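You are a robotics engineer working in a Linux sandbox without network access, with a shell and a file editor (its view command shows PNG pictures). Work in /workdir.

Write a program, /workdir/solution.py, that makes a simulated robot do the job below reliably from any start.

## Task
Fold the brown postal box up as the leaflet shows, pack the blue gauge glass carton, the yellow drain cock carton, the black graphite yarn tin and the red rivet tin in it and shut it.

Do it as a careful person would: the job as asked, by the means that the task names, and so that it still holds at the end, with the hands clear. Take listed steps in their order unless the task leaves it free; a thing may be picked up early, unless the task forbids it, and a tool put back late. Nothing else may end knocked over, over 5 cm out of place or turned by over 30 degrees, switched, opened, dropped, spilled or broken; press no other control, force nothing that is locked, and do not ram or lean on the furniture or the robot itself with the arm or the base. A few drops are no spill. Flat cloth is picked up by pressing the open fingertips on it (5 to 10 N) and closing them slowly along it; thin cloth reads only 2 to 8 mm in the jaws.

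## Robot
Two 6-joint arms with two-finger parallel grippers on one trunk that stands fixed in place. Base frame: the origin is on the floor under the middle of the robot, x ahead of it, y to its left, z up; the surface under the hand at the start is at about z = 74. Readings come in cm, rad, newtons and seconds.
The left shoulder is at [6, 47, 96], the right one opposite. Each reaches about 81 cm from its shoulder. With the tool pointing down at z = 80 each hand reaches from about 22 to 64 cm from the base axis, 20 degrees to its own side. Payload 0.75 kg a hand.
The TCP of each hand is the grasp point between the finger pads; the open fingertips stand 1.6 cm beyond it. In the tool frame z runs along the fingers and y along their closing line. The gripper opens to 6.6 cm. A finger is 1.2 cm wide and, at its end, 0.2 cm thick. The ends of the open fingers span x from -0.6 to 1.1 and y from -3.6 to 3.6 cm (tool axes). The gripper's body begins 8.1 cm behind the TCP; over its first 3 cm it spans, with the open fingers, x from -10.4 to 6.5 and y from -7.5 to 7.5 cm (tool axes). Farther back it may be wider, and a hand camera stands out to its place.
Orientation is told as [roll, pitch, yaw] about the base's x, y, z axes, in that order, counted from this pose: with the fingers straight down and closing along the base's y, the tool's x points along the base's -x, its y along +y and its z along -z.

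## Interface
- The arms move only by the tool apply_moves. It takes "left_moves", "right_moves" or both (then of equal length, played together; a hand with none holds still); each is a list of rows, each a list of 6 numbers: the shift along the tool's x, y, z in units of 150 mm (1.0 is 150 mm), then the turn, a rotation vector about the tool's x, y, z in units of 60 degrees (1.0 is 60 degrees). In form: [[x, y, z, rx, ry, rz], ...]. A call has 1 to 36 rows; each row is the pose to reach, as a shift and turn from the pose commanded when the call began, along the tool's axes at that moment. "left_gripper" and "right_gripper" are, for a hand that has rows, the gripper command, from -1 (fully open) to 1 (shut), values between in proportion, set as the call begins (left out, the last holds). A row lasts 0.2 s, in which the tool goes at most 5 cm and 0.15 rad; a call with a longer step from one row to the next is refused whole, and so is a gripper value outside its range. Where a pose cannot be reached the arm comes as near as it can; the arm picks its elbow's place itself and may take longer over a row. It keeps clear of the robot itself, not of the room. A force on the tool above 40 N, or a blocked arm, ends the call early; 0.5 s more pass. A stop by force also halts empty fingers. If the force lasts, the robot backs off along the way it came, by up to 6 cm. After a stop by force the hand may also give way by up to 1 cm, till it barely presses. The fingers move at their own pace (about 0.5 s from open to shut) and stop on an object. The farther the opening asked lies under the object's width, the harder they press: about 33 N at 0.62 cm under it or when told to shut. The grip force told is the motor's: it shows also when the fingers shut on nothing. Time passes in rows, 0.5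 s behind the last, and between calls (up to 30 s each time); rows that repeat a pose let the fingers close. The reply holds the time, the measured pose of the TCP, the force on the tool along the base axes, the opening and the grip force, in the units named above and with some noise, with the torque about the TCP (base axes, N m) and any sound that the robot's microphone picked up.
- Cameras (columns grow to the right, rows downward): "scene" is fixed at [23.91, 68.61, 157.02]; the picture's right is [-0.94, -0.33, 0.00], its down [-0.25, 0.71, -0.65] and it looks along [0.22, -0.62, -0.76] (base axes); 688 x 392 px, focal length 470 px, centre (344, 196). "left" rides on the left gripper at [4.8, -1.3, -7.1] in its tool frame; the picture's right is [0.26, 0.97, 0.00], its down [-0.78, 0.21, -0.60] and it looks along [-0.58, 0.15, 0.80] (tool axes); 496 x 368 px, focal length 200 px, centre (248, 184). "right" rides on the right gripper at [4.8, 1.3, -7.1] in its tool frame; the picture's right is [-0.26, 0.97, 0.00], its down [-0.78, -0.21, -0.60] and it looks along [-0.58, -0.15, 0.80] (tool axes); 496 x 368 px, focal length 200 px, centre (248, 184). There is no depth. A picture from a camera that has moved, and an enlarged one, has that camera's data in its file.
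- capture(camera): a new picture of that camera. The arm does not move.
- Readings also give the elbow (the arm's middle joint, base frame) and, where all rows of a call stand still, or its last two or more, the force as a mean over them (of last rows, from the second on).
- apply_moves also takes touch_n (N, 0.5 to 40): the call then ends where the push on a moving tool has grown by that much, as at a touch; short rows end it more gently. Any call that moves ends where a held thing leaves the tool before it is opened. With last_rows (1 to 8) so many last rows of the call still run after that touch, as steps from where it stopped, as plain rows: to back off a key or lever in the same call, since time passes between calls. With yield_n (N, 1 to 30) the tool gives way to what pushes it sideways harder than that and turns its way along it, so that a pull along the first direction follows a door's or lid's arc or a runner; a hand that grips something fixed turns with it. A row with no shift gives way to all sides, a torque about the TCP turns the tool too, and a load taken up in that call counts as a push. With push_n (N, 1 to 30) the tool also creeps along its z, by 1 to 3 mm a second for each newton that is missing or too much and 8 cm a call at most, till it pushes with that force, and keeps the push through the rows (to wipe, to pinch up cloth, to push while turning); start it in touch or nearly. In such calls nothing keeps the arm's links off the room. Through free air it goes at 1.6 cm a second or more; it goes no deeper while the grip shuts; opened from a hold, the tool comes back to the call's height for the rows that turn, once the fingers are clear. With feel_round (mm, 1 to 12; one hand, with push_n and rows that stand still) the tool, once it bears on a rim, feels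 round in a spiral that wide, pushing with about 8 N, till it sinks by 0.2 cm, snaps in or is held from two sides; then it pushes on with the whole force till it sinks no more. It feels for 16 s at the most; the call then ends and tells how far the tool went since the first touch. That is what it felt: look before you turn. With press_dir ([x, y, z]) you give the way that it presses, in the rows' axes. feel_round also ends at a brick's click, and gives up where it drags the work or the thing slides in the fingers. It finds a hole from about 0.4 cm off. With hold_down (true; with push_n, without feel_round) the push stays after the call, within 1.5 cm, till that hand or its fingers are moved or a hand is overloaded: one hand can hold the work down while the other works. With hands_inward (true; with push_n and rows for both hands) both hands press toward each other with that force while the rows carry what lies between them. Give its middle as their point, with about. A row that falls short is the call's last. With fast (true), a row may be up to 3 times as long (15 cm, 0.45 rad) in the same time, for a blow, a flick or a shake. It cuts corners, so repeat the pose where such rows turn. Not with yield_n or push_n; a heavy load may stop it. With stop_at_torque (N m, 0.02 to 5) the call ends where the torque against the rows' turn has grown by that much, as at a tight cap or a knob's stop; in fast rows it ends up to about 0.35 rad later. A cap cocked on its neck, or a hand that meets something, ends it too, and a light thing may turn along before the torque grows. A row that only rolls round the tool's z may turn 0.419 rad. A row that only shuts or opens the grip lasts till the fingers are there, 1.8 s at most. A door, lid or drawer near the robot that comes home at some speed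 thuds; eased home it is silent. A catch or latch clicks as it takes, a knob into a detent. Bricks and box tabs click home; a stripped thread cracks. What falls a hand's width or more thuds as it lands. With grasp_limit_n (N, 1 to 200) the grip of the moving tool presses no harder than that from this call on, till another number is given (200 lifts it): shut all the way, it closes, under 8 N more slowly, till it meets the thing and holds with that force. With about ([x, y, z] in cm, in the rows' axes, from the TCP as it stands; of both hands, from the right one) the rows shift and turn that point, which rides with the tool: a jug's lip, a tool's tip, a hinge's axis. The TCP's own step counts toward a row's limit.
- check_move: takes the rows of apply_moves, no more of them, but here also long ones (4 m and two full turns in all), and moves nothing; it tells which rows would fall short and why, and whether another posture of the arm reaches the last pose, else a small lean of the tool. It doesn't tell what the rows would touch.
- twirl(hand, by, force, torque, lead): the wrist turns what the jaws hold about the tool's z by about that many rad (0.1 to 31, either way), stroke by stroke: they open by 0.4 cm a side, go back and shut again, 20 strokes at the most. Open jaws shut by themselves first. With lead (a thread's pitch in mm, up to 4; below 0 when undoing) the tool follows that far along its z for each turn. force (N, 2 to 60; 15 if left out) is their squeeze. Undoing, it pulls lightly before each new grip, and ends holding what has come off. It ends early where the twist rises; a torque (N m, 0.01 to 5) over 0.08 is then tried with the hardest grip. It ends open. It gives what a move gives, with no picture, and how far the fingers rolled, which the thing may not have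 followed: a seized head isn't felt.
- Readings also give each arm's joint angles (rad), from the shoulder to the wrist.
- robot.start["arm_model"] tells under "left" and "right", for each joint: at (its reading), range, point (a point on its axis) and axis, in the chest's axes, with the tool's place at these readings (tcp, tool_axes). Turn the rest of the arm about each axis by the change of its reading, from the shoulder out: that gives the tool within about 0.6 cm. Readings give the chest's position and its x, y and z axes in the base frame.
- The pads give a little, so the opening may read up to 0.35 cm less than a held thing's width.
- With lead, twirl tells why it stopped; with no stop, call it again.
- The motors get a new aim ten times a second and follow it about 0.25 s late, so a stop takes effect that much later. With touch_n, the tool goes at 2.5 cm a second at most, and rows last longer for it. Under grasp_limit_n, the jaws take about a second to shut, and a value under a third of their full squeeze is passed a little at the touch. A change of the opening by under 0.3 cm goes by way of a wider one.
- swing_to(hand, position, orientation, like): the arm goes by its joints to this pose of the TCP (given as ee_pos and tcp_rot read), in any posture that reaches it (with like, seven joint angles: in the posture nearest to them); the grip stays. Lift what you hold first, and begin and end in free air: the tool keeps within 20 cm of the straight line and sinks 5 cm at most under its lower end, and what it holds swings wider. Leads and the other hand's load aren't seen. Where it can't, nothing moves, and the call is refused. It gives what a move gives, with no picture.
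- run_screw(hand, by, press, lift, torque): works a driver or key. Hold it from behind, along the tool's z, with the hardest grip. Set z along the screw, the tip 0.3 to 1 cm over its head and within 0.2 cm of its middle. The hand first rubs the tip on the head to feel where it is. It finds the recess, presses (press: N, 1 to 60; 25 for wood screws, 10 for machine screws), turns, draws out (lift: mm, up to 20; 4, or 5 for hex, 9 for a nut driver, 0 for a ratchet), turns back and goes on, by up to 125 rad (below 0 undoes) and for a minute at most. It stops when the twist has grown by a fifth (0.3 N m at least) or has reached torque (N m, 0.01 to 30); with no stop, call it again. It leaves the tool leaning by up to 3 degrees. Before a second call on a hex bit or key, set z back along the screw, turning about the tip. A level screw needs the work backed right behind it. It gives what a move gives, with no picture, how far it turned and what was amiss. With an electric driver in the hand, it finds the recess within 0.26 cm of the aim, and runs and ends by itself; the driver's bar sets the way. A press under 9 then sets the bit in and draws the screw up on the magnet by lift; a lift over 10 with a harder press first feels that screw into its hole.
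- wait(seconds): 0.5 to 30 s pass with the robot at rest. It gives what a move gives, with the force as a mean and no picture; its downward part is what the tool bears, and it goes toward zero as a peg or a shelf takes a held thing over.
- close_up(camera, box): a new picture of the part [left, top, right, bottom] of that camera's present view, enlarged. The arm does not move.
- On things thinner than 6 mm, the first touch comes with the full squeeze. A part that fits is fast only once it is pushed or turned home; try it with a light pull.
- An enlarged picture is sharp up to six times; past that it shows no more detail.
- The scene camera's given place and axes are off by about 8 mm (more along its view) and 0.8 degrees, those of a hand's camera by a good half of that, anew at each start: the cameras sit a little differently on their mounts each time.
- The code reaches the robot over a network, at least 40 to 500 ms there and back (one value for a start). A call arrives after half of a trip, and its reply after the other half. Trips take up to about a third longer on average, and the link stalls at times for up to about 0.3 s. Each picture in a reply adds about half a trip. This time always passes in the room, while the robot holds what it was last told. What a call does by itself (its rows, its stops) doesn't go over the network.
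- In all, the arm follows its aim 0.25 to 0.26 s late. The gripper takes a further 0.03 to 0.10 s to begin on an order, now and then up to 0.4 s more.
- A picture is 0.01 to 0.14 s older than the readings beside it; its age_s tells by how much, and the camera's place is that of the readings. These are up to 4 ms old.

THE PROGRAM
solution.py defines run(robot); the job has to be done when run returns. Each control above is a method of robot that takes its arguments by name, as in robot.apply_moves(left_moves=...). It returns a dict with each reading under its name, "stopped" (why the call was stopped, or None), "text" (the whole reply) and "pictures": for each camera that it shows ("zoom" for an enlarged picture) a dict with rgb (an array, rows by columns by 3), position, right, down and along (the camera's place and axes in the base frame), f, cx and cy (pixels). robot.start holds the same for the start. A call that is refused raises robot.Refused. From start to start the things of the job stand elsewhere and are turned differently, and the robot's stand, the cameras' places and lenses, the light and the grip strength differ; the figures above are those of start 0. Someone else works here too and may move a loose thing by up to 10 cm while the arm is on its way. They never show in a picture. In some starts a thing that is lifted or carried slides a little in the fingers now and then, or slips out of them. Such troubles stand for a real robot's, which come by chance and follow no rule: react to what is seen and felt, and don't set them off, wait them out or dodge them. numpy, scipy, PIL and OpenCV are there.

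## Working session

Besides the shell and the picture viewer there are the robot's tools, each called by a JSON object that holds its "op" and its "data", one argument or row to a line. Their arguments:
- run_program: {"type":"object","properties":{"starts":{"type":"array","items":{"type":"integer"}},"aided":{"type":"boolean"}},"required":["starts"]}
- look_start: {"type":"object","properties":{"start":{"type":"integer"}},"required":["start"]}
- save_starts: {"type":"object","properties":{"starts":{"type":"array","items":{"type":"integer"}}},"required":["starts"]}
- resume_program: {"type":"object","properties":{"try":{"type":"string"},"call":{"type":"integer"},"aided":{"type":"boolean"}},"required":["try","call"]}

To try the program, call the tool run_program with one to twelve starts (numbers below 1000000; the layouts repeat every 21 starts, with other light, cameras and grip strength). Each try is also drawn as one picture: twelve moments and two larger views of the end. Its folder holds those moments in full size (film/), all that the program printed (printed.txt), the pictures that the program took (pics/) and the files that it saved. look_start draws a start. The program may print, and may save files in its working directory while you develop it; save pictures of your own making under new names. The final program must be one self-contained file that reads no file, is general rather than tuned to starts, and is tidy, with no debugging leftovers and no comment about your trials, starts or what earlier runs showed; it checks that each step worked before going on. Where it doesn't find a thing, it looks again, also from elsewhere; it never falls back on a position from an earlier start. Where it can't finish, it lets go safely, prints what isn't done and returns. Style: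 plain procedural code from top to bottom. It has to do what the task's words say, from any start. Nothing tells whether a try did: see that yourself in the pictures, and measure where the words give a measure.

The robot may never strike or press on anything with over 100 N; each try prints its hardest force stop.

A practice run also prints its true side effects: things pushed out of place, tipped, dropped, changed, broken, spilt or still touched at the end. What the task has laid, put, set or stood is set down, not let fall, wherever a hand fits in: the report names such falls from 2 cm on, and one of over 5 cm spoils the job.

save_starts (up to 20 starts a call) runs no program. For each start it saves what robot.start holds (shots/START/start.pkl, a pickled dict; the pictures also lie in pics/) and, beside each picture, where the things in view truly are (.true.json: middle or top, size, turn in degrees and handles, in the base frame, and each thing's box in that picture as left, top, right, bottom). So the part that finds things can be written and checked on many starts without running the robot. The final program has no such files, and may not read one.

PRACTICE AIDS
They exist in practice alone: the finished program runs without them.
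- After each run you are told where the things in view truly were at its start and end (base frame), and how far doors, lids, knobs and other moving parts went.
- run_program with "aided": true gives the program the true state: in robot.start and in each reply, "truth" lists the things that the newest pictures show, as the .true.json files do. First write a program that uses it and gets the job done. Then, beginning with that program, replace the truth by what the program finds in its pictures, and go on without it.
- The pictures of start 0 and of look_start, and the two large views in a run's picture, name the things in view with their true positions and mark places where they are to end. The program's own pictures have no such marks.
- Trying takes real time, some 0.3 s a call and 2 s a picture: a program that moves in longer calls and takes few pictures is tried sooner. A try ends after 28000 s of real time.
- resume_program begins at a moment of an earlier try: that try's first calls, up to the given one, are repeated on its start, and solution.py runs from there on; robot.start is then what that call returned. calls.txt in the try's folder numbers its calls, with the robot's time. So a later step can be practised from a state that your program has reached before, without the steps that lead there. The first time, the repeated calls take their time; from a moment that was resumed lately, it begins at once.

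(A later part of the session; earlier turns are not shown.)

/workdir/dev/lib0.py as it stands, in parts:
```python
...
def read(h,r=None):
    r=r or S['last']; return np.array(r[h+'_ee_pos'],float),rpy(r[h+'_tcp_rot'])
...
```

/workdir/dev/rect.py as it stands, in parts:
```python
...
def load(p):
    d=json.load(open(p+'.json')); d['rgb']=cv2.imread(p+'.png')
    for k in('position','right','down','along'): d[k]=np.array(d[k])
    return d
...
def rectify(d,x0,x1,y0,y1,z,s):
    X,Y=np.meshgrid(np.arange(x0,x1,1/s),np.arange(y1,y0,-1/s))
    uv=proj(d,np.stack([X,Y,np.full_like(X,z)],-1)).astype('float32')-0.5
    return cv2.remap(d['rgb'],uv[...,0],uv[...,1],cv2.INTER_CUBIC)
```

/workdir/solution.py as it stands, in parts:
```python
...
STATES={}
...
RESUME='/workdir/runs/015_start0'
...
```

View /tmp/m.png

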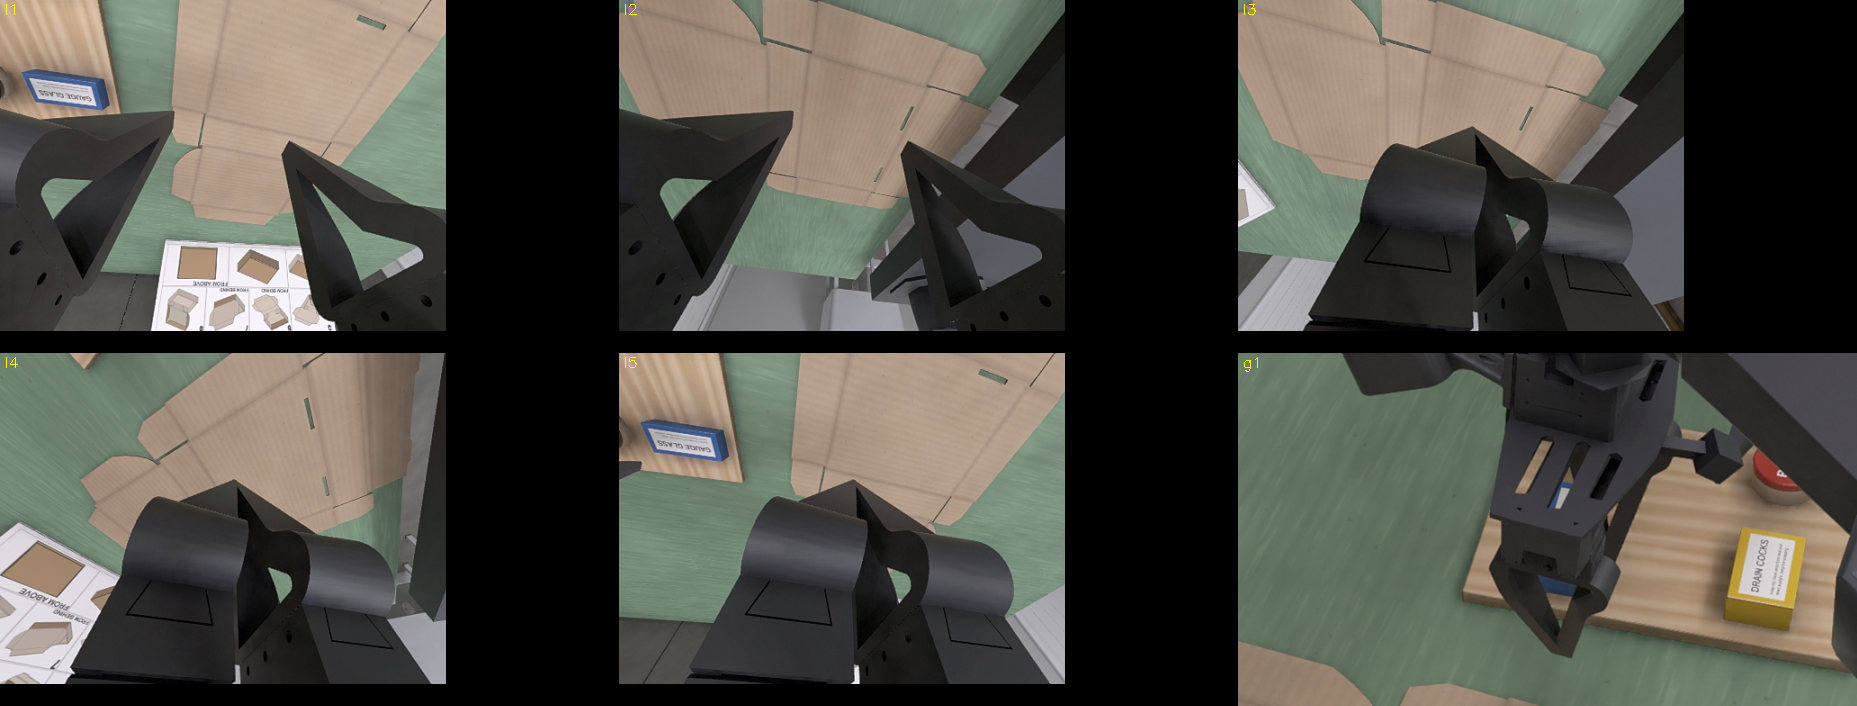

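```bash
mkdir -p /workdir/dev/v1 && cd /workdir/dev/v1 && cat > a_model.py <<'EOF'
import cv2
import numpy as np
from scipy.spatial.transform import Rotation

HANDS = ('left', 'right')
SHOULDER = {'left': np.array([6.0, 47.0, 96.0]), 'right': np.array([6.0, -47.0, 96.0])}
X, Y, Z = np.eye(3)
TOOL_DOWN = np.diag([-1.0, 1.0, -1.0])
BENCH = 74.0
CARD = 0.3


def mirrored(points):
    return [(u, -v) for u, v in points]


def both_halves(points):
    return points + mirrored(points)[::-1]


# The blank, flat, in cm: u runs from the front wall to the lid and v to the left.
# name: (parent, point on the crease, way from the crease to the free edge, outline)
SIDE = [(-7.4, 10.16), (-7.4, 14.95), (7.35, 14.95), (7.35, 10.16)]
FRONT_EAR = [(-7.33, 14.79), (-11.35, 14.79), (-13.3, 13.85), (-13.3, 10.47), (-7.33, 10.47)]
BACK_EAR = [(7.33, 14.74), (10.85, 14.74), (12.85, 13.72), (12.85, 10.45), (7.33, 10.45)]
WING = [(13.1, 9.72), (13.25, 10.43), (13.75, 11.23), (14.65, 12.05), (16.0, 12.88), (17.5, 13.61),
        (24.5, 13.61), (26.0, 9.72)]
PANELS = {
    'base': (None, (0, 0), (1, 0), both_halves([(-7.66, 10.16), (7.66, 10.16)])),
    'left side': ('base', (0, 10.16), (0, 1), SIDE),
    'right side': ('base', (0, -10.16), (0, -1), mirrored(SIDE)),
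    'left front ear': ('left side', (-7.33, 12.6), (-1, 0), FRONT_EAR),
    'right front ear': ('right side', (-7.33, -12.6), (-1, 0), mirrored(FRONT_EAR)),
    'left back ear': ('left side', (7.33, 12.6), (1, 0), BACK_EAR),
    'right back ear': ('right side', (7.33, -12.6), (1, 0), mirrored(BACK_EAR)),
    'front wall': ('base', (-7.66, 0), (-1, 0), both_halves([(-7.66, 10.25), (-12.47, 10.3)])),
    'wall top': ('front wall', (-12.47, 0), (-1, 0), both_halves([(-12.47, 9.9), (-13.14, 9.9)])),
    'inner wall': ('wall top', (-13.14, 0), (-1, 0), both_halves([(-13.14, 9.9), (-17.8, 9.64)])),
    'back wall': ('base', (7.66, 0), (1, 0), both_halves([(7.66, 10.14), (12.47, 10.12)])),
    'lid': ('back wall', (12.47, 0), (1, 0), both_halves([(12.47, 9.72), (26.72, 9.72)])),
    'left lid wing': ('lid', (20.5, 9.72), (0, 1), WING),
    'right lid wing': ('lid', (20.5, -9.72), (0, -1), mirrored(WING)),
    'tuck flap': ('lid', (26.72, 0), (1, 0), both_halves([(26.72, 9.15), (30.63, 7.97)])),
}

state = {}


# ---------------------------------------------------------------- geometry

def unit(v):
    v = np.asarray(v, float)
    return v / np.linalg.norm(v)


def turn(axis, degrees):
    return Rotation.from_rotvec(unit(axis) * np.radians(degrees)).as_matrix()


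def rotation_vector(R):
    return Rotation.from_matrix(R).as_rotvec()


def sin(degrees):
    return np.sin(np.radians(degrees))


def cos(degrees):
    return np.cos(np.radians(degrees))


def axes(z, x):
    """Tool axes with the fingers along z and the hand camera on the side of x."""
    z = unit(z)
    x = unit(x - z * (x @ z))
    return np.column_stack([x, np.cross(z, x), z])


def tip_pose(tip, R, y=0.0):
    """The TCP pose that puts a fingertip (y cm off the middle) at tip."""
    return np.asarray(tip, float) - R @ np.array([0.25, y, 1.6]), R


def swung(pose, point, axis, degrees):
    Q = turn(axis, degrees)
    return point + Q @ (pose[0] - point), Q @ pose[1]


def shifted(pose, shift):
    return pose[0] + shift, pose[1]


def steps(start, end, size):
    return np.linspace(start, end, int(np.ceil(abs(end - start) / size)) + 1)[1:]


def box_axes(box):
    """Middle of the box's floor on the bench, and the ways to its back and to its left."""
    return (np.array([box['x'], box['y'], BENCH]), np.array([cos(box['yaw']), sin(box['yaw']), 0]),
            np.array([-sin(box['yaw']), cos(box['yaw']), 0]))


def box_point(box, u, v, w=0.0):
    origin, U, V = box_axes(box)
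    return origin + u * U + v * V + w * Z


def panel_frames(box):
    """For each panel (R, t): the point (u, v, 0) of the flat blank lies at R (u, v, 0) + t."""
    frames = {}
    for name, (parent, point, way, _) in PANELS.items():
        if parent is None:
            frames[name] = turn(Z, box['yaw']), box_point(box, 0, 0, CARD / 2)
        else:
            R, t = frames[parent]
            point = np.array([*point, 0.0])
            Q = turn(np.cross([*way, 0.0], Z), box[name])
            frames[name] = R @ Q, t + R @ (point - Q @ point)
    return frames


def crease(box, name):
    """A flap's crease: its middle, the way to the free edge when unfolded, the parent's inner normal
    and the axis about which the flap folds."""
    parent, point, way, _ = PANELS[name]
    R, t = panel_frames(box)[parent]
    out, normal = R @ np.array([*way, 0.0]), R[:, 2]
    return R @ np.array([*point, 0.0]) + t, out, normal, np.cross(out, normal)

EOF
cat > b_motion.py <<'EOF'

# ---------------------------------------------------------------- moving the arms

def note(reply):
    if 'left_ee_pos' in reply:
        state['reading'] = reply
    dev_note(reply)  #DEV
    return reply


def measured(hand):
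    reading = state['reading']
    R = Rotation.from_euler('xyz', reading[hand + '_tcp_rot']).as_matrix() @ TOOL_DOWN
    return np.array(reading[hand + '_ee_pos'], float), R


def opening(hand):
    return state['reading'][hand + '_gripper_width']


def jaws(width):
    """The gripper command for an opening in cm."""
    return float(np.clip(1 - width / 3.3, -1, 1))


def move(hand, poses, step=3.5, width=None, hold=0, angle=0.14, **options):
    """Take a hand through the poses in straight lines. Returns why it was stopped, or None."""
    poses = [poses] if isinstance(poses, tuple) else poses
    rows, (p0, R0) = [], state[hand]
    for p1, R1 in poses:
        w = rotation_vector(R0.T @ R1)
        n = max(1, int(np.ceil(max(np.linalg.norm(p1 - p0) / step, np.linalg.norm(w) / angle) - 1e-6)))
        rows += [(p0 + (p1 - p0) * i / n, R0 @ Rotation.from_rotvec(w * i / n).as_matrix()) for i in range(1, n + 1)]
        p0, R0 = p1, R1
    rows += rows[-1:] * hold
    if width is not None:
        options[hand + '_gripper'] = jaws(width)
    for first in range(0, len(rows), 36):
        part, (p0, R0) = rows[first:first + 36], state[hand]
        options[hand + '_moves'] = [[*(R0.T @ (p - p0) / 15), *(rotation_vector(R0.T @ R) * 3 / np.pi)] for p, R in part]
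        options[hand + '_moves'] = np.array(options[hand + '_moves']).tolist()
        stopped = note(state['robot'].apply_moves(**options))['stopped']
        state[hand] = measured(hand) if stopped else part[-1]
        dev_moved(hand, part[-1], options)  #DEV
        if stopped:
            return stopped
    return None


def grip(hand, width, rows=4):
    move(hand, state[hand], width=width, hold=rows - 1)


def settle(hand, pose, rounds=2, tolerance=0.15):
    """The soft joints come to rest off their command: aim off by as much."""
    for _ in range(rounds):
        error = pose[0] - measured(hand)[0]
        if np.linalg.norm(error) < tolerance:
            break
        move(hand, (state[hand][0] + np.clip(error, -1.2, 1.2), pose[1]), hold=1)


def travel(hand, pose, width=None, clear=12.0):
    """Go up, across with the fingers at least clear cm over the bench, and down to the pose."""
    p, R = state[hand]
    top = max(BENCH + clear, min(p[2], pose[0][2]))
    path = [(np.array([*p[:2], top]), R)] if p[2] < top - 0.5 else []
    if pose[0][2] < top - 0.5:
        path.append((np.array([*pose[0][:2], top]), pose[1]))
    return move(hand, path + [pose], width=width, hold=1)


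def press(hand, force):
    """Press down from where the fingers are, and go on pressing while the other hand works."""
    down = state[hand][1].T @ -Z
    move(hand, state[hand], hold=7, push_n=force, press_dir=down.tolist(), hold_down=True)
    state[hand] = measured(hand)


def lean_for(hand, tip, way, least=0.0, reach=56.5):
    """The least lean of the fingers toward way, in degrees, with which the wrist is within reach."""
    for lean in np.arange(least, 66, 2.0):
        wrist = tip - 21.6 * (sin(lean) * way - cos(lean) * Z)
        if np.linalg.norm(wrist - SHOULDER[hand]) < reach:
            break
    return lean

EOF
cat > y_dev.py <<'EOF'

import pickle, os
np.set_printoptions(precision=2,suppress=True,linewidth=200)
LOG=open('log.txt','w'); STATES={}; TR={}; DEV={'n':0,'calls':0}
def log(*a):
    print(*a,file=LOG); LOG.flush()
def short(k): return ''.join(w[0] for w in k.split()) if k!='lid' else k
def dev_note(r):
    DEV['calls']+=1
    seen=[]
    for o in r.get('truth',[]) or []:
        k=o['name'].replace('brown postal box ',''); TR[k]=o; seen.append(k)
    DEV['seen']=seen
def dev_moved(hand,goal,options):
    r=state['reading']
    if r['stopped'] and 'touch_n' not in options: log('  !! STOP',hand,r['stopped'][:150])
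    p,R=measured(hand); e=np.linalg.norm(p-goal[0]); a=np.degrees(np.linalg.norm(rotation_vector(R.T@goal[1])))
    if not r['stopped'] and (e>2.2 or a>5): log(f'  !! short {hand} {p-goal[0]} {a:.0f}deg goal {goal[0]} t={r["clock"]}',r['text'][:200].replace('\n',' '))
    if 'sound' in r['text'].lower() or 'click' in r['text'].lower() or 'thud' in r['text'].lower(): log('  sound t=',r['clock'],[l for l in r['text'].split('\n') if any(w in l.lower() for w in('sound','click','thud'))])
    keep()
def keep():
    STATES[state['reading']['clock']]=pickle.dumps(({k:v for k,v in state.items() if k not in('robot','reading')},TR,DEV))
def save_states(): pickle.dump(STATES,open('states.pkl','wb'))
def dev_resume(robot,folder):
    st=pickle.load(open(folder+'/states.pkl','rb')); k=min(st,key=lambda c:abs(c-robot.start['clock']))
    a,b,c=pickle.loads(st[k]); state.update(a); TR.update(b); DEV.update(c); STATES.update({c:v for c,v in st.items() if c<=k}); log('resumed',k,robot.start['clock'])
def angles():
    return ' '.join(f"{short(k)}={TR[k]['now']:.0f}" for k in PANELS if k in DEV['seen'] and 'now' in TR[k] and abs(TR[k]['now'])>1.4)
def status(tag='',hands=()):
    r=state['reading']; b=TR.get('brown postal box',{})
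    log(f"[{tag}] #{DEV['calls']-1} t={r['clock']} box={b.get('centre')} {b.get('yaw',-90)+90} tilt={b.get('tilt')} {angles()}")
    for h in hands:
        p,R=measured(h); pc,Rc=state[h]
        log(f"    {h[0]} p={p} off={p-pc} F={np.array(r.get(h+'_mean force',r[h+'_contact_force'])).round(0)} w={r[h+'_gripper_width']}")
def project(d,P):
    Q=np.asarray(P,float)-d['position']; z=Q@d['along']
    return np.stack([d['cx']+d['f']*(Q@d['right'])/z,d['cy']+d['f']*(Q@d['down'])/z],-1)
def snap(cam,box=None,name=None):
    rb=state['robot']
    r=note(rb.close_up(camera=cam,box=[int(b) for b in box]) if box is not None else rb.capture(camera=cam))
    pic=r['pictures']['zoom' if box is not None else cam]
    if name:
        cv2.imwrite(name+'.png',pic['rgb'][...,::-1])
        pickle.dump({'pic':pic,'cam':cam,'last':{k:v for k,v in state['reading'].items() if k!='pictures'},'truth':TR,'box':state.get('box')},open(name+'.pkl','wb'))
    return pic
def scene_zoom(P,half,name=None):
    d=state['scenecam']
    u,v=project(d,P); k=half*d['f']/((np.asarray(P)-d['position'])@d['along'])
    return snap('scene',[max(0,u-k*1.75),max(0,v-k),min(688,u+k*1.75),min(392,v+k)],name)
def true_box():
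    b=TR['brown postal box']; box={'x':b['centre'][0],'y':b['centre'][1],'yaw':b['yaw']+90}
    for k in PANELS:
        if k!='base': box[k]=TR[k]['now'] if k in TR else 0.0
    return box
def shot(name,half=16,u=3):
    scene_zoom(box_point(true_box(),u,0,4),half,name)
def true_look(lid=False):
    if lid:
        R,t=panel_frames(true_box())['lid']; scene_zoom(R@[22,0,0]+t,9)
    state['box']=true_box(); keep(); return state['box']
EOF
cat > c_steps.py <<'EOF'

# ---------------------------------------------------------------- steps

def park(hand):
    side = 1 if hand == 'left' else -1
    travel(hand, (np.array([32.0, side * 30.0, 96.0]), TOOL_DOWN))


def hold_flat(box, u, v, way=None, force=16):
    """The right hand presses the blank onto the bench at (u, v)."""
    tip = box_point(box, u, v, CARD + 0.3)
    if way is None:
        way = unit((tip - SHOULDER['right']) * [1, 1, 0])
    lean = lean_for('right', tip, way, least=20)
    R = axes(sin(lean) * way - cos(lean) * Z, -way)
    pose = tip_pose(tip, R)
    travel('right', shifted(pose, 2.5 * Z), width=6.6)
    move('right', shifted(pose, (pose[0] - measured('right')[0]) * [1, 1, 0]), step=1.0, hold=1)
    press('right', force)
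    status(f'hold lean {lean}', ['right'])  #DEV


def let_go_right(back=8.0):
    p, R = measured('right')
    state['right'] = p, R
    move('right', [(p + 3 * Z, R), (p + 9 * Z - back * unit(R[:, 2] * [1, 1, 0]), R)], step=2.0)


def slide_blank(box, x, y, yaw):
    """Press on the floor of the box with both fingertips and slide it over the bench."""
    middle = box_point(box, 0, 0, CARD)
    R = axes(-Z, -box_axes(box)[1])
    travel('left', tip_pose(middle + 2.5 * Z, R), width=6.6)
    move('left', tip_pose(middle + 0.3 * Z, R), step=1.0, hold=1)
    move('left', state['left'], hold=5, push_n=6)
    start = state['left']
    goal = shifted(swung(start, middle, Z, yaw - box['yaw']), np.array([x - box['x'], y - box['y'], 0]))
    move('left', goal, step=1.0, angle=0.06, hold=1, push_n=6)
    status('slid', ['left'])  #DEV
    state['left'] = measured('left')[0], goal[1]
    move('left', shifted(state['left'], 6 * Z), step=2.0)


def prise_up(box):
    """With the right side held down, a fingertip pushes against the blank's left edge and lifts it by friction."""
    _, U, V = box_axes(box)
    R = axes(-cos(50) * V - sin(50) * Z, -U)
    edge = box_point(box, 0, 14.95)
    above = tip_pose(edge + 1.2 * V + 0.9 * Z, R, 3.3)
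    travel('left', shifted(above, 2.5 * Z), width=6.6)
    move('left', above, step=1.0, hold=1)
    move('left', shifted(above, -1.6 * Z), step=0.1, touch_n=3)
    status('touch', ['left'])  #DEV
    start = state['left'][0], R
    move('left', shifted(start, -2.7 * V), step=0.2, push_n=3, press_dir=(R.T @ -Z).tolist())
    status('poke', ['left'])  #DEV
    met = measured('left')[0]
    state['left'] = np.array([*state['left'][0][:2], met[2]]), R
    pivot = box_point(box, 0, -10.16, CARD / 2)
    lever = 25.1 - 1.4

    def at(angle):
        return met + 1.0 * Z + 0.3 * U + lever * (cos(angle) * V + sin(angle) * Z) - 25.1 * V, R
    move('left', at(2), step=0.2)
    status('2', ['left'])  #DEV
    for a in (6, 12, 20, 28, 36):
        move('left', at(a), step=0.7)
        status(str(a), ['left'])  #DEV
    move('left', [shifted(at(a), -0.7 * Z) for a in (30, 24, 18, 12, 8)], step=1.0)
    status('down', ['left'])  #DEV
    move('left', shifted(state['left'], 4.5 * V), step=1.0, hold=1)
    status('released', ['left'])  #DEV

EOF
cat > z_main.py <<'EOF'

def begin(robot):
    state['robot']=robot; note(robot.start)
    for h in HANDS: state[h]=measured(h)
    if robot.start['clock']>0: dev_resume(robot,RESUME); dev_note(robot.start); DEV['calls']-=1
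    else: state['scenecam']={k:v for k,v in robot.start['pictures']['scene'].items() if k!='rgb'}
def run(robot):
    begin(robot)
    try: body()
    finally: save_states()
EOF
cat > e.py <<'EOF'
def body():
    box=true_look(); slide_blank(box,37.5,27,0)
    box=true_look(); status('canon')
    hold_flat(box,0,-12.8,way=box_axes(box)[2])
    box=true_look(); prise_up(box); shot('s1')
EOF
cat > /workdir/dev/mk1.sh <<'EOF'
#!/bin/sh
cd /workdir/dev/v1; cat a_model.py b_motion.py c_steps.py y_dev.py z_main.py ${1:-e.py} > /workdir/solution.py; python3 -m py_compile /workdir/solution.py
EOF
sh /workdir/dev/mk1.sh
```

```text
(no output)
```

{"op": "run_program", "data": {
  "starts": [10],
  "aided": true
}}

```text
start 10: the program ran to its end; ended at 45 s after 21 calls; force stops 0; side effects: none; picture: runs/019_start10/film.png
truly, at the start (base frame, cm): brown postal box middle [42.6, 28.2, 74.1], turned -63.0 degrees; blue gauge glass carton middle [43.2, -1.3, 76.0], turned -82.0 degrees; brown postal box inside top [42.8, 28.2, 74.3], turned -63.0 degrees; yellow drain cock carton middle [31.6, -2.5, 76.0], turned -82.0 degrees; black graphite yarn tin middle [44.5, -10.4, 75.9], turned -82.0 degrees; red rivet tin middle [32.9, -11.6, 75.9], turned -82.0 degrees; order board middle [37.6, -5.9, 74.5], turned -82.0 degrees; brown postal box front wall middle [33.6, 23.6, 74.1], turned to -0.0 degrees (shut 90.0, open 0.0); brown postal box wall top middle [31.2, 22.3, 74.1], turned to -0.0 degrees (shut 90.0, open 0.0); brown postal box inner wall middle [28.8, 21.1, 74.1], turned to -0.0 degrees (shut 90.0, open 0.0); brown postal box right front ear middle [39.2, 12.3, 74.1], turned to -0.0 degrees (shut 90.0, open 0.0); brown postal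 box right side middle [48.3, 17.0, 74.1], turned to 0.0 degrees (shut 90.0, open 0.0); brown postal box left front ear middle [27.8, 34.7, 74.1], turned to -0.0 degrees (shut 90.0, open 0.0); brown postal box left side middle [36.9, 39.4, 74.1], turned to 0.0 degrees (shut 90.0, open 0.0); brown postal box back wall middle [51.6, 32.7, 74.1], turned to -0.0 degrees (shut 90.0, open 0.0); brown postal box right back ear middle [57.2, 21.5, 74.1], turned to 0.0 degrees (shut 90.0, open 0.0)
truly, at the end (base frame, cm): brown postal box middle [39.6, 25.4, 74.2], turned -64.0 degrees; blue gauge glass carton middle [43.2, -1.3, 76.0], turned -82.0 degrees; brown postal box inside top [39.8, 25.5, 74.3], turned -64.0 degrees; yellow drain cock carton middle [31.6, -2.5, 76.0], turned -82.0 degrees; black graphite yarn tin middle [44.5, -10.4, 75.9], turned -82.0 degrees; red rivet tin middle [32.9, -11.6, 75.9], turned -82.0 degrees; brown postal box left side middle [34.0, 36.6, 74.2], turned to 0.1 degrees (shut 90.0, open 0.0); brown postal box right side middle [45.2, 14.1, 74.2], turned to 0.1 degrees (shut 90.0, open 0.0); brown postal box right front ear middle [36.0, 9.6, 74.2], turned to 0.0 degrees (shut 90.0, open 0.0); brown postal box left back ear middle [43.0, 41.1, 74.2], turned to 0.2 degrees (shut 90.0, open 0.0); brown postal box left front ear middle [24.8, 32.1, 74.2], turned to 0.0 degrees (shut 90.0, open 0.0); brown postal box right back ear middle [54.2, 18.6, 74.2], turned to 0.2 degrees (shut 90.0, open 0.0); brown postal box front wall middle [30.6, 20.9, 74.1], turned to 0.0 degrees (shut 90.0, open 0.0); brown postal box wall top middle [28.1, 19.7, 74.2], turned to -0.0 degrees (shut 90.0, open 0.0); order board middle [37.6, -5.9, 74.5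], turned -82.0 degrees; brown postal box inner wall middle [25.7, 18.5, 74.2], turned to -0.0 degrees (shut 90.0, open 0.0)
truly, parts that move: brown postal box front wall turns from 90 (shut) to 0 (open) degrees: -0 at the start, -0 to -0 on the way, 0 at the end; brown postal box wall top turns from 90 (shut) to 0 (open) degrees: -0 at the start, -0 to -0 on the way, -0 at the end; brown postal box inner wall turns from 90 (shut) to 0 (open) degrees: -0 at the start, -0 to -0 on the way, -0 at the end; brown postal box right front ear turns from 90 (shut) to 0 (open) degrees: -0 at the start, -0 to -0 on the way, 0 at the end; brown postal box right side turns from 90 (shut) to 0 (open) degrees: 0 at the start, 0 to 0.1 on the way, 0.1 at the end; brown postal box left front ear turns from 90 (shut) to 0 (open) degrees: -0 at the start, -0 to -0 on the way, 0 at the end; brown postal box left side turns from 90 (shut) to 0 (open) degrees: 0 at the start, 0 to 0.2 on the way, 0.1 at the end; brown postal box back wall turns from 90 (shut) to 0 (open) degrees: -0 at the start, -0 to -0 on the way, -0 at the end
```

```bash
cd /workdir && cat $(ls -d runs/* | tail -1)/log.txt
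```

```text
[slid] #4 t=8.8 box=[39.1, 27.6, 74.1] 23.0 tilt=0 
    l p=[39.54 27.14 75.94] off=[ 1.79  0.14 -0.26] F=[12. -2.  9.] w=6.57
  !! short left [-1.89  0.02 -1.68] 1deg goal [39.54 27.14 81.94] t=10.2 clock: 10.2 left_ee_pos: [37.65, 27.16, 80.26] left_tcp_rot: [0.012, 0.009, 0.0] left_contact_force: [2.7, -1.6, -6.7] left_torque: [-0.03, -0.22, -0.05] left_gripper_width: 6.59 left_grip_force: 0.0 
[canon] #5 t=10.2 box=[38.6, 27.5, 74.1] 23.0 tilt=0 
  !! short right [-1.01 -1.72  9.24] 13deg goal [44.12 14.49 78.03] t=14.0 clock: 14.0 left_ee_pos: [37.65, 27.18, 80.38] left_tcp_rot: [0.012, 0.009, 0.0] left_contact_force: [2.8, -1.7, -6.8] left_torque: [-0.06, -0.21, -0.02] left_gripper_width: 6.59 left_grip_force: 0.1 
  !! short right [-1.96 -3.34 12.06] 13deg goal [45.13 16.22 75.53] t=14.9 clock: 14.9 left_ee_pos: [37.66, 27.17, 80.4] left_tcp_rot: [0.012, 0.009, 0.0] left_contact_force: [1.4, -1.9, -7.0] left_torque: [-0.05, -0.18, -0.05] left_gripper_width: 6.59 left_grip_force: 0.0 l
  !! short right [-2.45 -3.88  7.88] 12deg goal [45.13 16.22 75.53] t=17.3 clock: 17.3 left_ee_pos: [37.71, 27.13, 80.44] left_tcp_rot: [0.01, 0.009, 0.0] left_contact_force: [2.1, -1.7, -6.5] left_mean force: [2.41, -1.78, -6.47] left_torque: [-0.07, -0.2, -0.02] left_gripp
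[hold lean 64.0] #8 t=17.3 box=[38.6, 27.5, 74.1] 23.0 tilt=0 
    r p=[42.68 12.34 83.41] off=[0. 0. 0.] F=[2. 2. 4.] w=6.6
[touch] #11 t=23.9 box=[38.6, 27.5, 74.1] 23.0 tilt=0 
    l p=[31.53 40.53 77.13] off=[0. 0. 0.] F=[-1. -0. -1.] w=6.54
[poke] #12 t=27.5 box=[39.5, 25.6, 74.1] 26.0 tilt=0 
    l p=[32.75 38.05 77.14] off=[0.17 0.01 0.01] F=[-3. -0.  7.] w=6.53
[2] #13 t=30.6 box=[39.6, 25.4, 74.2] 26.0 tilt=0 
    l p=[33.28 36.87 78.37] off=[-0.3  0.  -0.6] F=[-3.  0. -8.] w=6.59
[6] #14 t=32.0 box=[39.6, 25.4, 74.2] 26.0 tilt=0 
    l p=[33.53 36.79 80.  ] off=[-0.09  0.03 -0.62] F=[ 3.  0. -8.] w=6.59
[12] #15 t=33.6 box=[39.6, 25.4, 74.2] 26.0 tilt=0 
    l p=[33.44 36.58 82.22] off=[-0.34  0.18 -0.85] F=[ 0. -0. -8.] w=6.59
[20] #16 t=35.3 box=[39.6, 25.4, 74.2] 26.0 tilt=0 
    l p=[33.79 35.66 85.38] off=[-0.34  0.1  -0.87] F=[ 0. -1. -8.] w=6.59
[28] #17 t=37.1 box=[39.6, 25.4, 74.2] 26.0 tilt=0 
    l p=[34.3  34.48 88.38] off=[-0.36  0.16 -0.89] F=[ 1. -1. -8.] w=6.59
[36] #18 t=38.8 box=[39.6, 25.4, 74.2] 26.0 tilt=0 
    l p=[34.98 33.03 91.12] off=[-0.36  0.32 -0.95] F=[-0. -0. -9.] w=6.59
[down] #19 t=42.6 box=[39.6, 25.4, 74.2] 26.0 tilt=0 
    l p=[34.05 36.77 80.65] off=[ 0.39  0.1  -0.09] F=[ 2. -0.  5.] w=6.59
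[released] #20 t=44.5 box=[39.6, 25.4, 74.2] 26.0 tilt=0 
    l p=[32.11 40.91 80.18] off=[ 0.2   0.1  -0.56] F=[ 7.  1. -9.] w=6.59
```

```bash
cd /workdir && cat > /tmp/a.py <<'EOF'
import pickle,numpy as np,cv2,sys,json
sys.path.insert(0,'dev'); from rect import *
ims=[]
for s in range(20):
    d=load(f'shots/{s}/pics/000_scene'); k=3.2
    im=rectify(d,10,105,-35,65,74,k); im=(255*(im/255.)**0.75).astype('uint8')
    for x in (20,40,60,70,80): cv2.line(im,(int((x-10)*k),0),(int((x-10)*k),400),(0,255,255) if x==70 else (255,255,255),1)
    for y in (0,20,40): cv2.line(im,(0,int((65-y)*k)),(400,int((65-y)*k)),(255,255,255),1)
    cv2.putText(im,str(s),(4,16),0,0.6,(0,255,255),2); ims.append(im)
cv2.imwrite('/tmp/m.png',np.vstack([np.hstack(ims[i:i+5]) for i in range(0,20,5)]))
EOF
python3 /tmp/a.py
```

```text
(no output)
```

View /tmp/m.png

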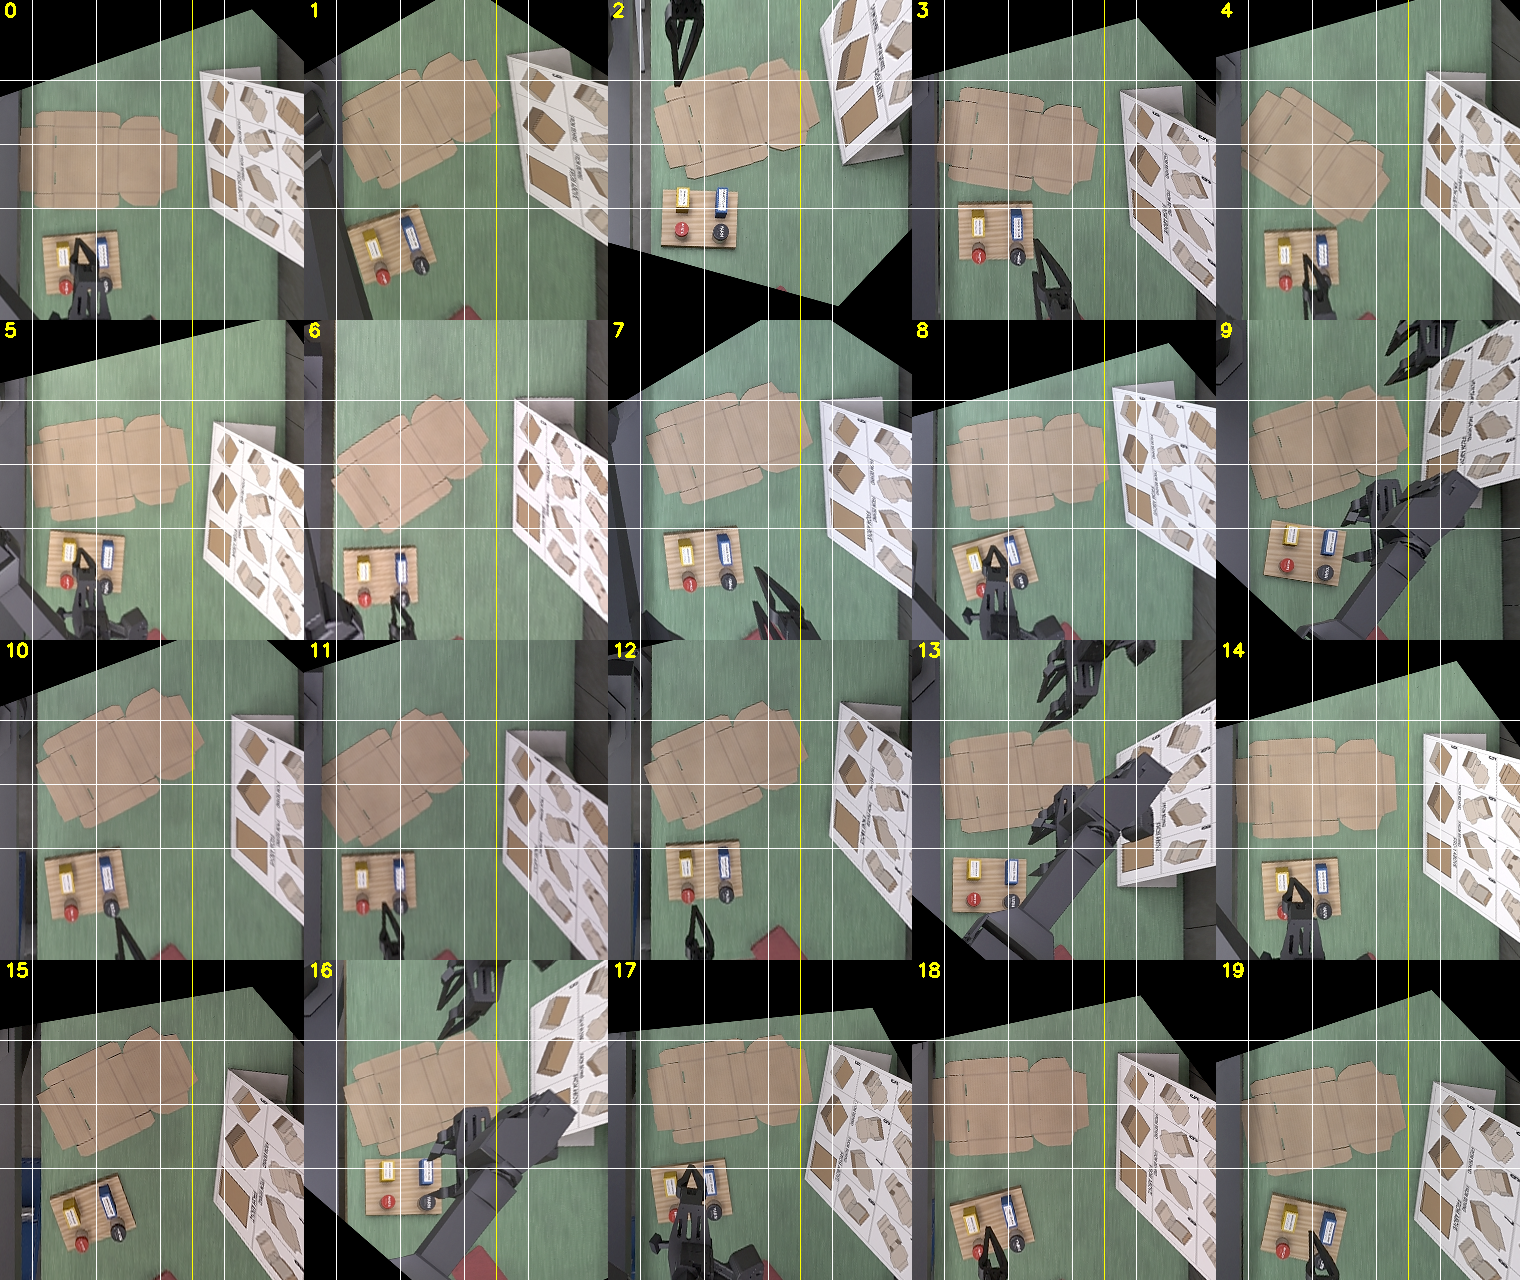

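```bash
cd /workdir/dev/v1 && python3 - <<'EOF'
s=open('c_steps.py').read()
a=s.index('def hold_flat'); b=s.index('def let_go_right')
s=s[:a]+'''def hold_flat(box, u, v, force=16):
    """The right hand presses the blank onto the bench at (u, v)."""
    tip = box_point(box, u, v, CARD + 0.3)
    way = unit((tip - SHOULDER['right']) * [1, 1, 0])
    lean = lean_for('right', tip, way, least=20)
    R = axes(sin(lean) * way - cos(lean) * Z, -way)
    pose = tip_pose(tip, R)
    travel('right', shifted(pose, 2.5 * Z), width=0)
    move('right', shifted(pose, (pose[0] - measured('right')[0]) * [1, 1, 0]), step=1.0, hold=1)
    press('right', force)
    status(f'hold lean {lean} want {pose[0]}', ['right'])  #DEV


'''+s[b:]
a=s.index('def slide_blank'); b=s.index('def prise_up')
s=s[:a]+'''def slide_blank(box, shift):
    """Press a fingertip on the floor of the box and slide it over the bench."""
    middle = box_point(box, 0, 0, CARD)
    travel('left', tip_pose(middle + 2.5 * Z, TOOL_DOWN), width=0)
    move('left', tip_pose(middle + 0.3 * Z, TOOL_DOWN), step=1.0, hold=1)
    move('left', state['left'], hold=4, push_n=3)
    move('left', shifted(state['left'], shift + unit(shift)), step=1.0, hold=1, push_n=3)
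    status('slid', ['left'])  #DEV
    state['left'] = measured('left')[0], TOOL_DOWN
    move('left', shifted(state['left'], 6 * Z), step=2.0)


'''+s[b:]
open('c_steps.py','w').write(s)
s=open('y_dev.py').read()
s=s.replace(""",r['text'][:200].replace('\\n',' '))""",")")
open('y_dev.py','w').write(s)
EOF
cat > e.py <<'EOF'
def body():
    box=true_look()
    if np.linalg.norm((box_point(box,-4,-12.8)-SHOULDER['right'])[:2])>70 and box['x']>39:
        slide_blank(box,(37.5-box['x'])*X)
    box=true_look(); status('canon')
    hold_flat(box,-4,-12.8)
    box=true_look(); prise_up(box); shot('s1')
EOF
sh /workdir/dev/mk1.sh; cat > /workdir/dev/last.sh <<'EOF'
#!/bin/sh
cd /workdir; for d in $(ls -d runs/* | tail -${1:-1}); do echo "== $d"; cat $d/log.txt; done
EOF
```

```text
(no output)
```

{"op": "run_program", "data": {
  "starts": [10],
  "aided": true
}}

```text
start 10: the program ran to its end; ended at 45 s after 21 calls; force stops 0; side effects: post box is still touched; post box right side is still touched; picture: runs/020_start10/film.png
truly, at the start (base frame, cm): brown postal box middle [42.6, 28.2, 74.1], turned -63.0 degrees; blue gauge glass carton middle [43.2, -1.3, 76.0], turned -82.0 degrees; brown postal box inside top [42.8, 28.2, 74.3], turned -63.0 degrees; yellow drain cock carton middle [31.6, -2.5, 76.0], turned -82.0 degrees; black graphite yarn tin middle [44.5, -10.4, 75.9], turned -82.0 degrees; red rivet tin middle [32.9, -11.6, 75.9], turned -82.0 degrees; order board middle [37.6, -5.9, 74.5], turned -82.0 degrees; brown postal box front wall middle [33.6, 23.6, 74.1], turned to -0.0 degrees (shut 90.0, open 0.0); brown postal box wall top middle [31.2, 22.3, 74.1], turned to -0.0 degrees (shut 90.0, open 0.0); brown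 postal box inner wall middle [28.8, 21.1, 74.1], turned to -0.0 degrees (shut 90.0, open 0.0); brown postal box right front ear middle [39.2, 12.3, 74.1], turned to -0.0 degrees (shut 90.0, open 0.0); brown postal box right side middle [48.3, 17.0, 74.1], turned to 0.0 degrees (shut 90.0, open 0.0); brown postal box left front ear middle [27.8, 34.7, 74.1], turned to -0.0 degrees (shut 90.0, open 0.0); brown postal box left side middle [36.9, 39.4, 74.1], turned to 0.0 degrees (shut 90.0, open 0.0); brown postal box back wall middle [51.6, 32.7, 74.1], turned to -0.0 degrees (shut 90.0, open 0.0); brown postal box right back ear middle [57.2, 21.5, 74.1], turned to 0.0 degrees (shut 90.0, open 0.0)
truly, at the end (base frame, cm): brown postal box middle [38.9, 26.9, 74.2], turned -67.0 degrees; blue gauge glass carton middle [43.2, -1.3, 76.0], turned -82.0 degrees; brown postal box inside top [39.0, 27.0, 74.3], turned -67.0 degrees; yellow drain cock carton middle [31.6, -2.5, 76.0], turned -82.0 degrees; black graphite yarn tin middle [44.5, -10.4, 75.9], turned -82.0 degrees; red rivet tin middle [32.9, -11.6, 75.9], turned -82.0 degrees; brown postal box right side middle [43.9, 15.4, 74.1], turned to 0.0 degrees (shut 90.0, open 0.0); brown postal box right front ear middle [34.5, 11.3, 74.2], turned to 0.1 degrees (shut 90.0, open 0.0); brown postal box left side middle [33.8, 38.4, 74.2], turned to 0.8 degrees (shut 90.0, open 0.0); brown postal box left front ear middle [24.5, 34.3, 74.2], turned to -0.1 degrees (shut 90.0, open 0.0); brown postal box front wall middle [29.6, 22.9, 74.2], turned to 0.5 degrees (shut 90.0, open 0.0); brown postal box right back ear middle [53.0, 19.4, 74.2], turned to 0.5 degrees (shut 90.0, open 0.0); brown postal box left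 back ear middle [43.1, 42.4, 74.2], turned to -0.1 degrees (shut 90.0, open 0.0); brown postal box wall top middle [27.1, 21.8, 74.2], turned to -0.0 degrees (shut 90.0, open 0.0); brown postal box inner wall middle [24.6, 20.7, 74.2], turned to -0.0 degrees (shut 90.0, open 0.0); brown postal box back wall middle [48.1, 30.9, 74.2], turned to 0.2 degrees (shut 90.0, open 0.0)
truly, parts that move: brown postal box front wall turns from 90 (shut) to 0 (open) degrees: -0 at the start, -0 to 1.1 on the way, 0.5 at the end; brown postal box wall top turns from 90 (shut) to 0 (open) degrees: -0 at the start, -0 to -0 on the way, -0 at the end; brown postal box inner wall turns from 90 (shut) to 0 (open) degrees: -0 at the start, -0 to -0 on the way, -0 at the end; brown postal box right front ear turns from 90 (shut) to 0 (open) degrees: -0 at the start, -0 to 0.1 on the way, 0.1 at the end; brown postal box right side turns from 90 (shut) to 0 (open) degrees: 0 at the start, 0 to 5.7 on the way, 0 at the end; brown postal box left front ear turns from 90 (shut) to 0 (open) degrees: -0 at the start, -0.1 to -0 on the way, -0.1 at the end; brown postal box left side turns from 90 (shut) to 0 (open) degrees: 0 at the start, 0 to 2.3 on the way, 0.8 at the end; brown postal box back wall turns from 90 (shut) to 0 (open) degrees: -0 at the start, -0 to 2.4 on the way, 0.2 at the end
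```

```bash
sh /workdir/dev/last.sh
```

```text
== runs/020_start10
[slid] #4 t=8.3 box=[37.8, 28.4, 74.1] 26.0 tilt=0 
    l p=[38.05 28.14 75.92] off=[ 1.3  -0.06 -0.28] F=[11. -4.  4.] w=0.0
[canon] #5 t=9.7 box=[37.7, 28.5, 74.1] 26.0 tilt=0 
[hold lean 44.0 want [39.27 14.42 75.92]] #8 t=17.1 box=[37.7, 28.5, 74.2] 26.0 tilt=0 
    r p=[39.82 15.58 75.37] off=[0. 0. 0.] F=[ -6. -10.  12.] w=0.0
[touch] #11 t=24.4 box=[37.7, 28.5, 74.2] 26.0 tilt=0 
    l p=[30.45 41.38 77.11] off=[0. 0. 0.] F=[0. 0. 0.] w=6.56
[poke] #12 t=28.0 box=[38.4, 27.4, 74.2] 24.0 tilt=0 
    l p=[31.65 39.65 77.13] off=[0.02 0.7  0.02] F=[-8.  7. 10.] w=6.62
[2] #13 t=30.9 box=[38.8, 26.9, 74.5] 24.0 tilt=2 rs=2
    l p=[32.   39.11 78.32] off=[-0.54  0.6  -0.64] F=[ -5.   7. -10.] w=6.62
[6] #14 t=32.3 box=[38.9, 26.8, 75.1] 23.0 tilt=6 ls=2 rs=6 bw=2
    l p=[32.24 39.01 79.96] off=[-0.35  0.6  -0.65] F=[  0.   6. -10.] w=6.62
[12] #15 t=33.9 box=[38.9, 26.8, 75.1] 23.0 tilt=5 ls=2 rs=5 bw=2
    l p=[32.4  38.57 82.33] off=[-0.36  0.51 -0.73] F=[-1.  1. -8.] w=6.62
[20] #16 t=35.6 box=[38.9, 26.9, 74.2] 23.0 tilt=0 
    l p=[32.73 37.35 85.58] off=[-0.43  0.11 -0.66] F=[ 0.  0. -8.] w=6.62
[28] #17 t=37.4 box=[38.9, 26.9, 74.2] 23.0 tilt=0 
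    l p=[33.31 36.17 88.54] off=[-0.44  0.14 -0.72] F=[ 0. -0. -8.] w=6.62
[36] #18 t=39.1 box=[38.9, 26.9, 74.2] 23.0 tilt=0 
    l p=[34.1  34.75 91.29] off=[-0.42  0.3  -0.77] F=[ 1.  1. -8.] w=6.62
[down] #19 t=42.9 box=[38.9, 26.9, 74.2] 23.0 tilt=0 
    l p=[32.85 38.47 80.74] off=[0.22 0.15 0.01] F=[2. 0. 4.] w=6.62
[released] #20 t=44.8 box=[38.9, 26.9, 74.2] 23.0 tilt=0 
    l p=[30.79 42.54 80.37] off=[ 0.13  0.18 -0.36] F=[ 7.  0. -8.] w=6.62
```

```bash
cd /workdir/dev/v1 && python3 - <<'EOF'
s=open('c_steps.py').read()
a=s.index("    start = state['left'][0], R\n    move('left', shifted(start, -2.7")
s=s[:a]+'''    start = state['left'][0], R
    move('left', shifted(start, -2.2 * V), step=0.2, push_n=3, press_dir=(R.T @ -Z).tolist())
    status('poke', HANDS)  #DEV
    state['left'] = np.array([*state['left'][0][:2], measured('left')[0][2]]), R
    move('left', state['left'], hold=6, push_n=PF, press_dir=(R.T @ -V).tolist())
    status('pushed', HANDS)  #DEV
    last = 0
    for a in (3, 6, 12, 20, 28, 36):
        out = cos(a) * V + sin(a) * Z
        shift = 25.1 * (out - cos(last) * V - sin(last) * Z) + (0.9 * Z if last == 0 else 0)
        move('left', shifted(state['left'], shift), step=0.3 if last == 0 else 0.7, push_n=PF, press_dir=(R.T @ -out).tolist())
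        last = a
        status(str(a), HANDS)  #DEV
        print(state['reading']['text'][-400:])  #DEV
    p = measured('left')[0]
    state['left'] = p, R

    def at(angle):
        return p + 25.1 * ((cos(angle) - cos(last)) * V + (sin(angle) - sin(last)) * Z), R
    move('left', [at(a) for a in (30, 24, 18, 12, 8)], step=1.0)
    status('down', ['left'])  #DEV
    move('left', shifted(state['left'], 4.5 * V), step=1.0, hold=1)
    status('released', ['left'])  #DEV

'''
open('c_steps.py','w').write(s)
EOF
cat > e.py <<'EOF'
RESUME='/workdir/runs/020_start10'
PF=6
def body():
    box=true_look(); prise_up(box); shot('s1')
EOF
sh /workdir/dev/mk1.sh; sed -n 7,11p /workdir/runs/020_start10/calls.txt
```

```text
7 14.7 s apply_moves
8 17.1 s apply_moves
9 20.0 s apply_moves
10 21.6 s apply_moves
11 24.4 s apply_moves
```

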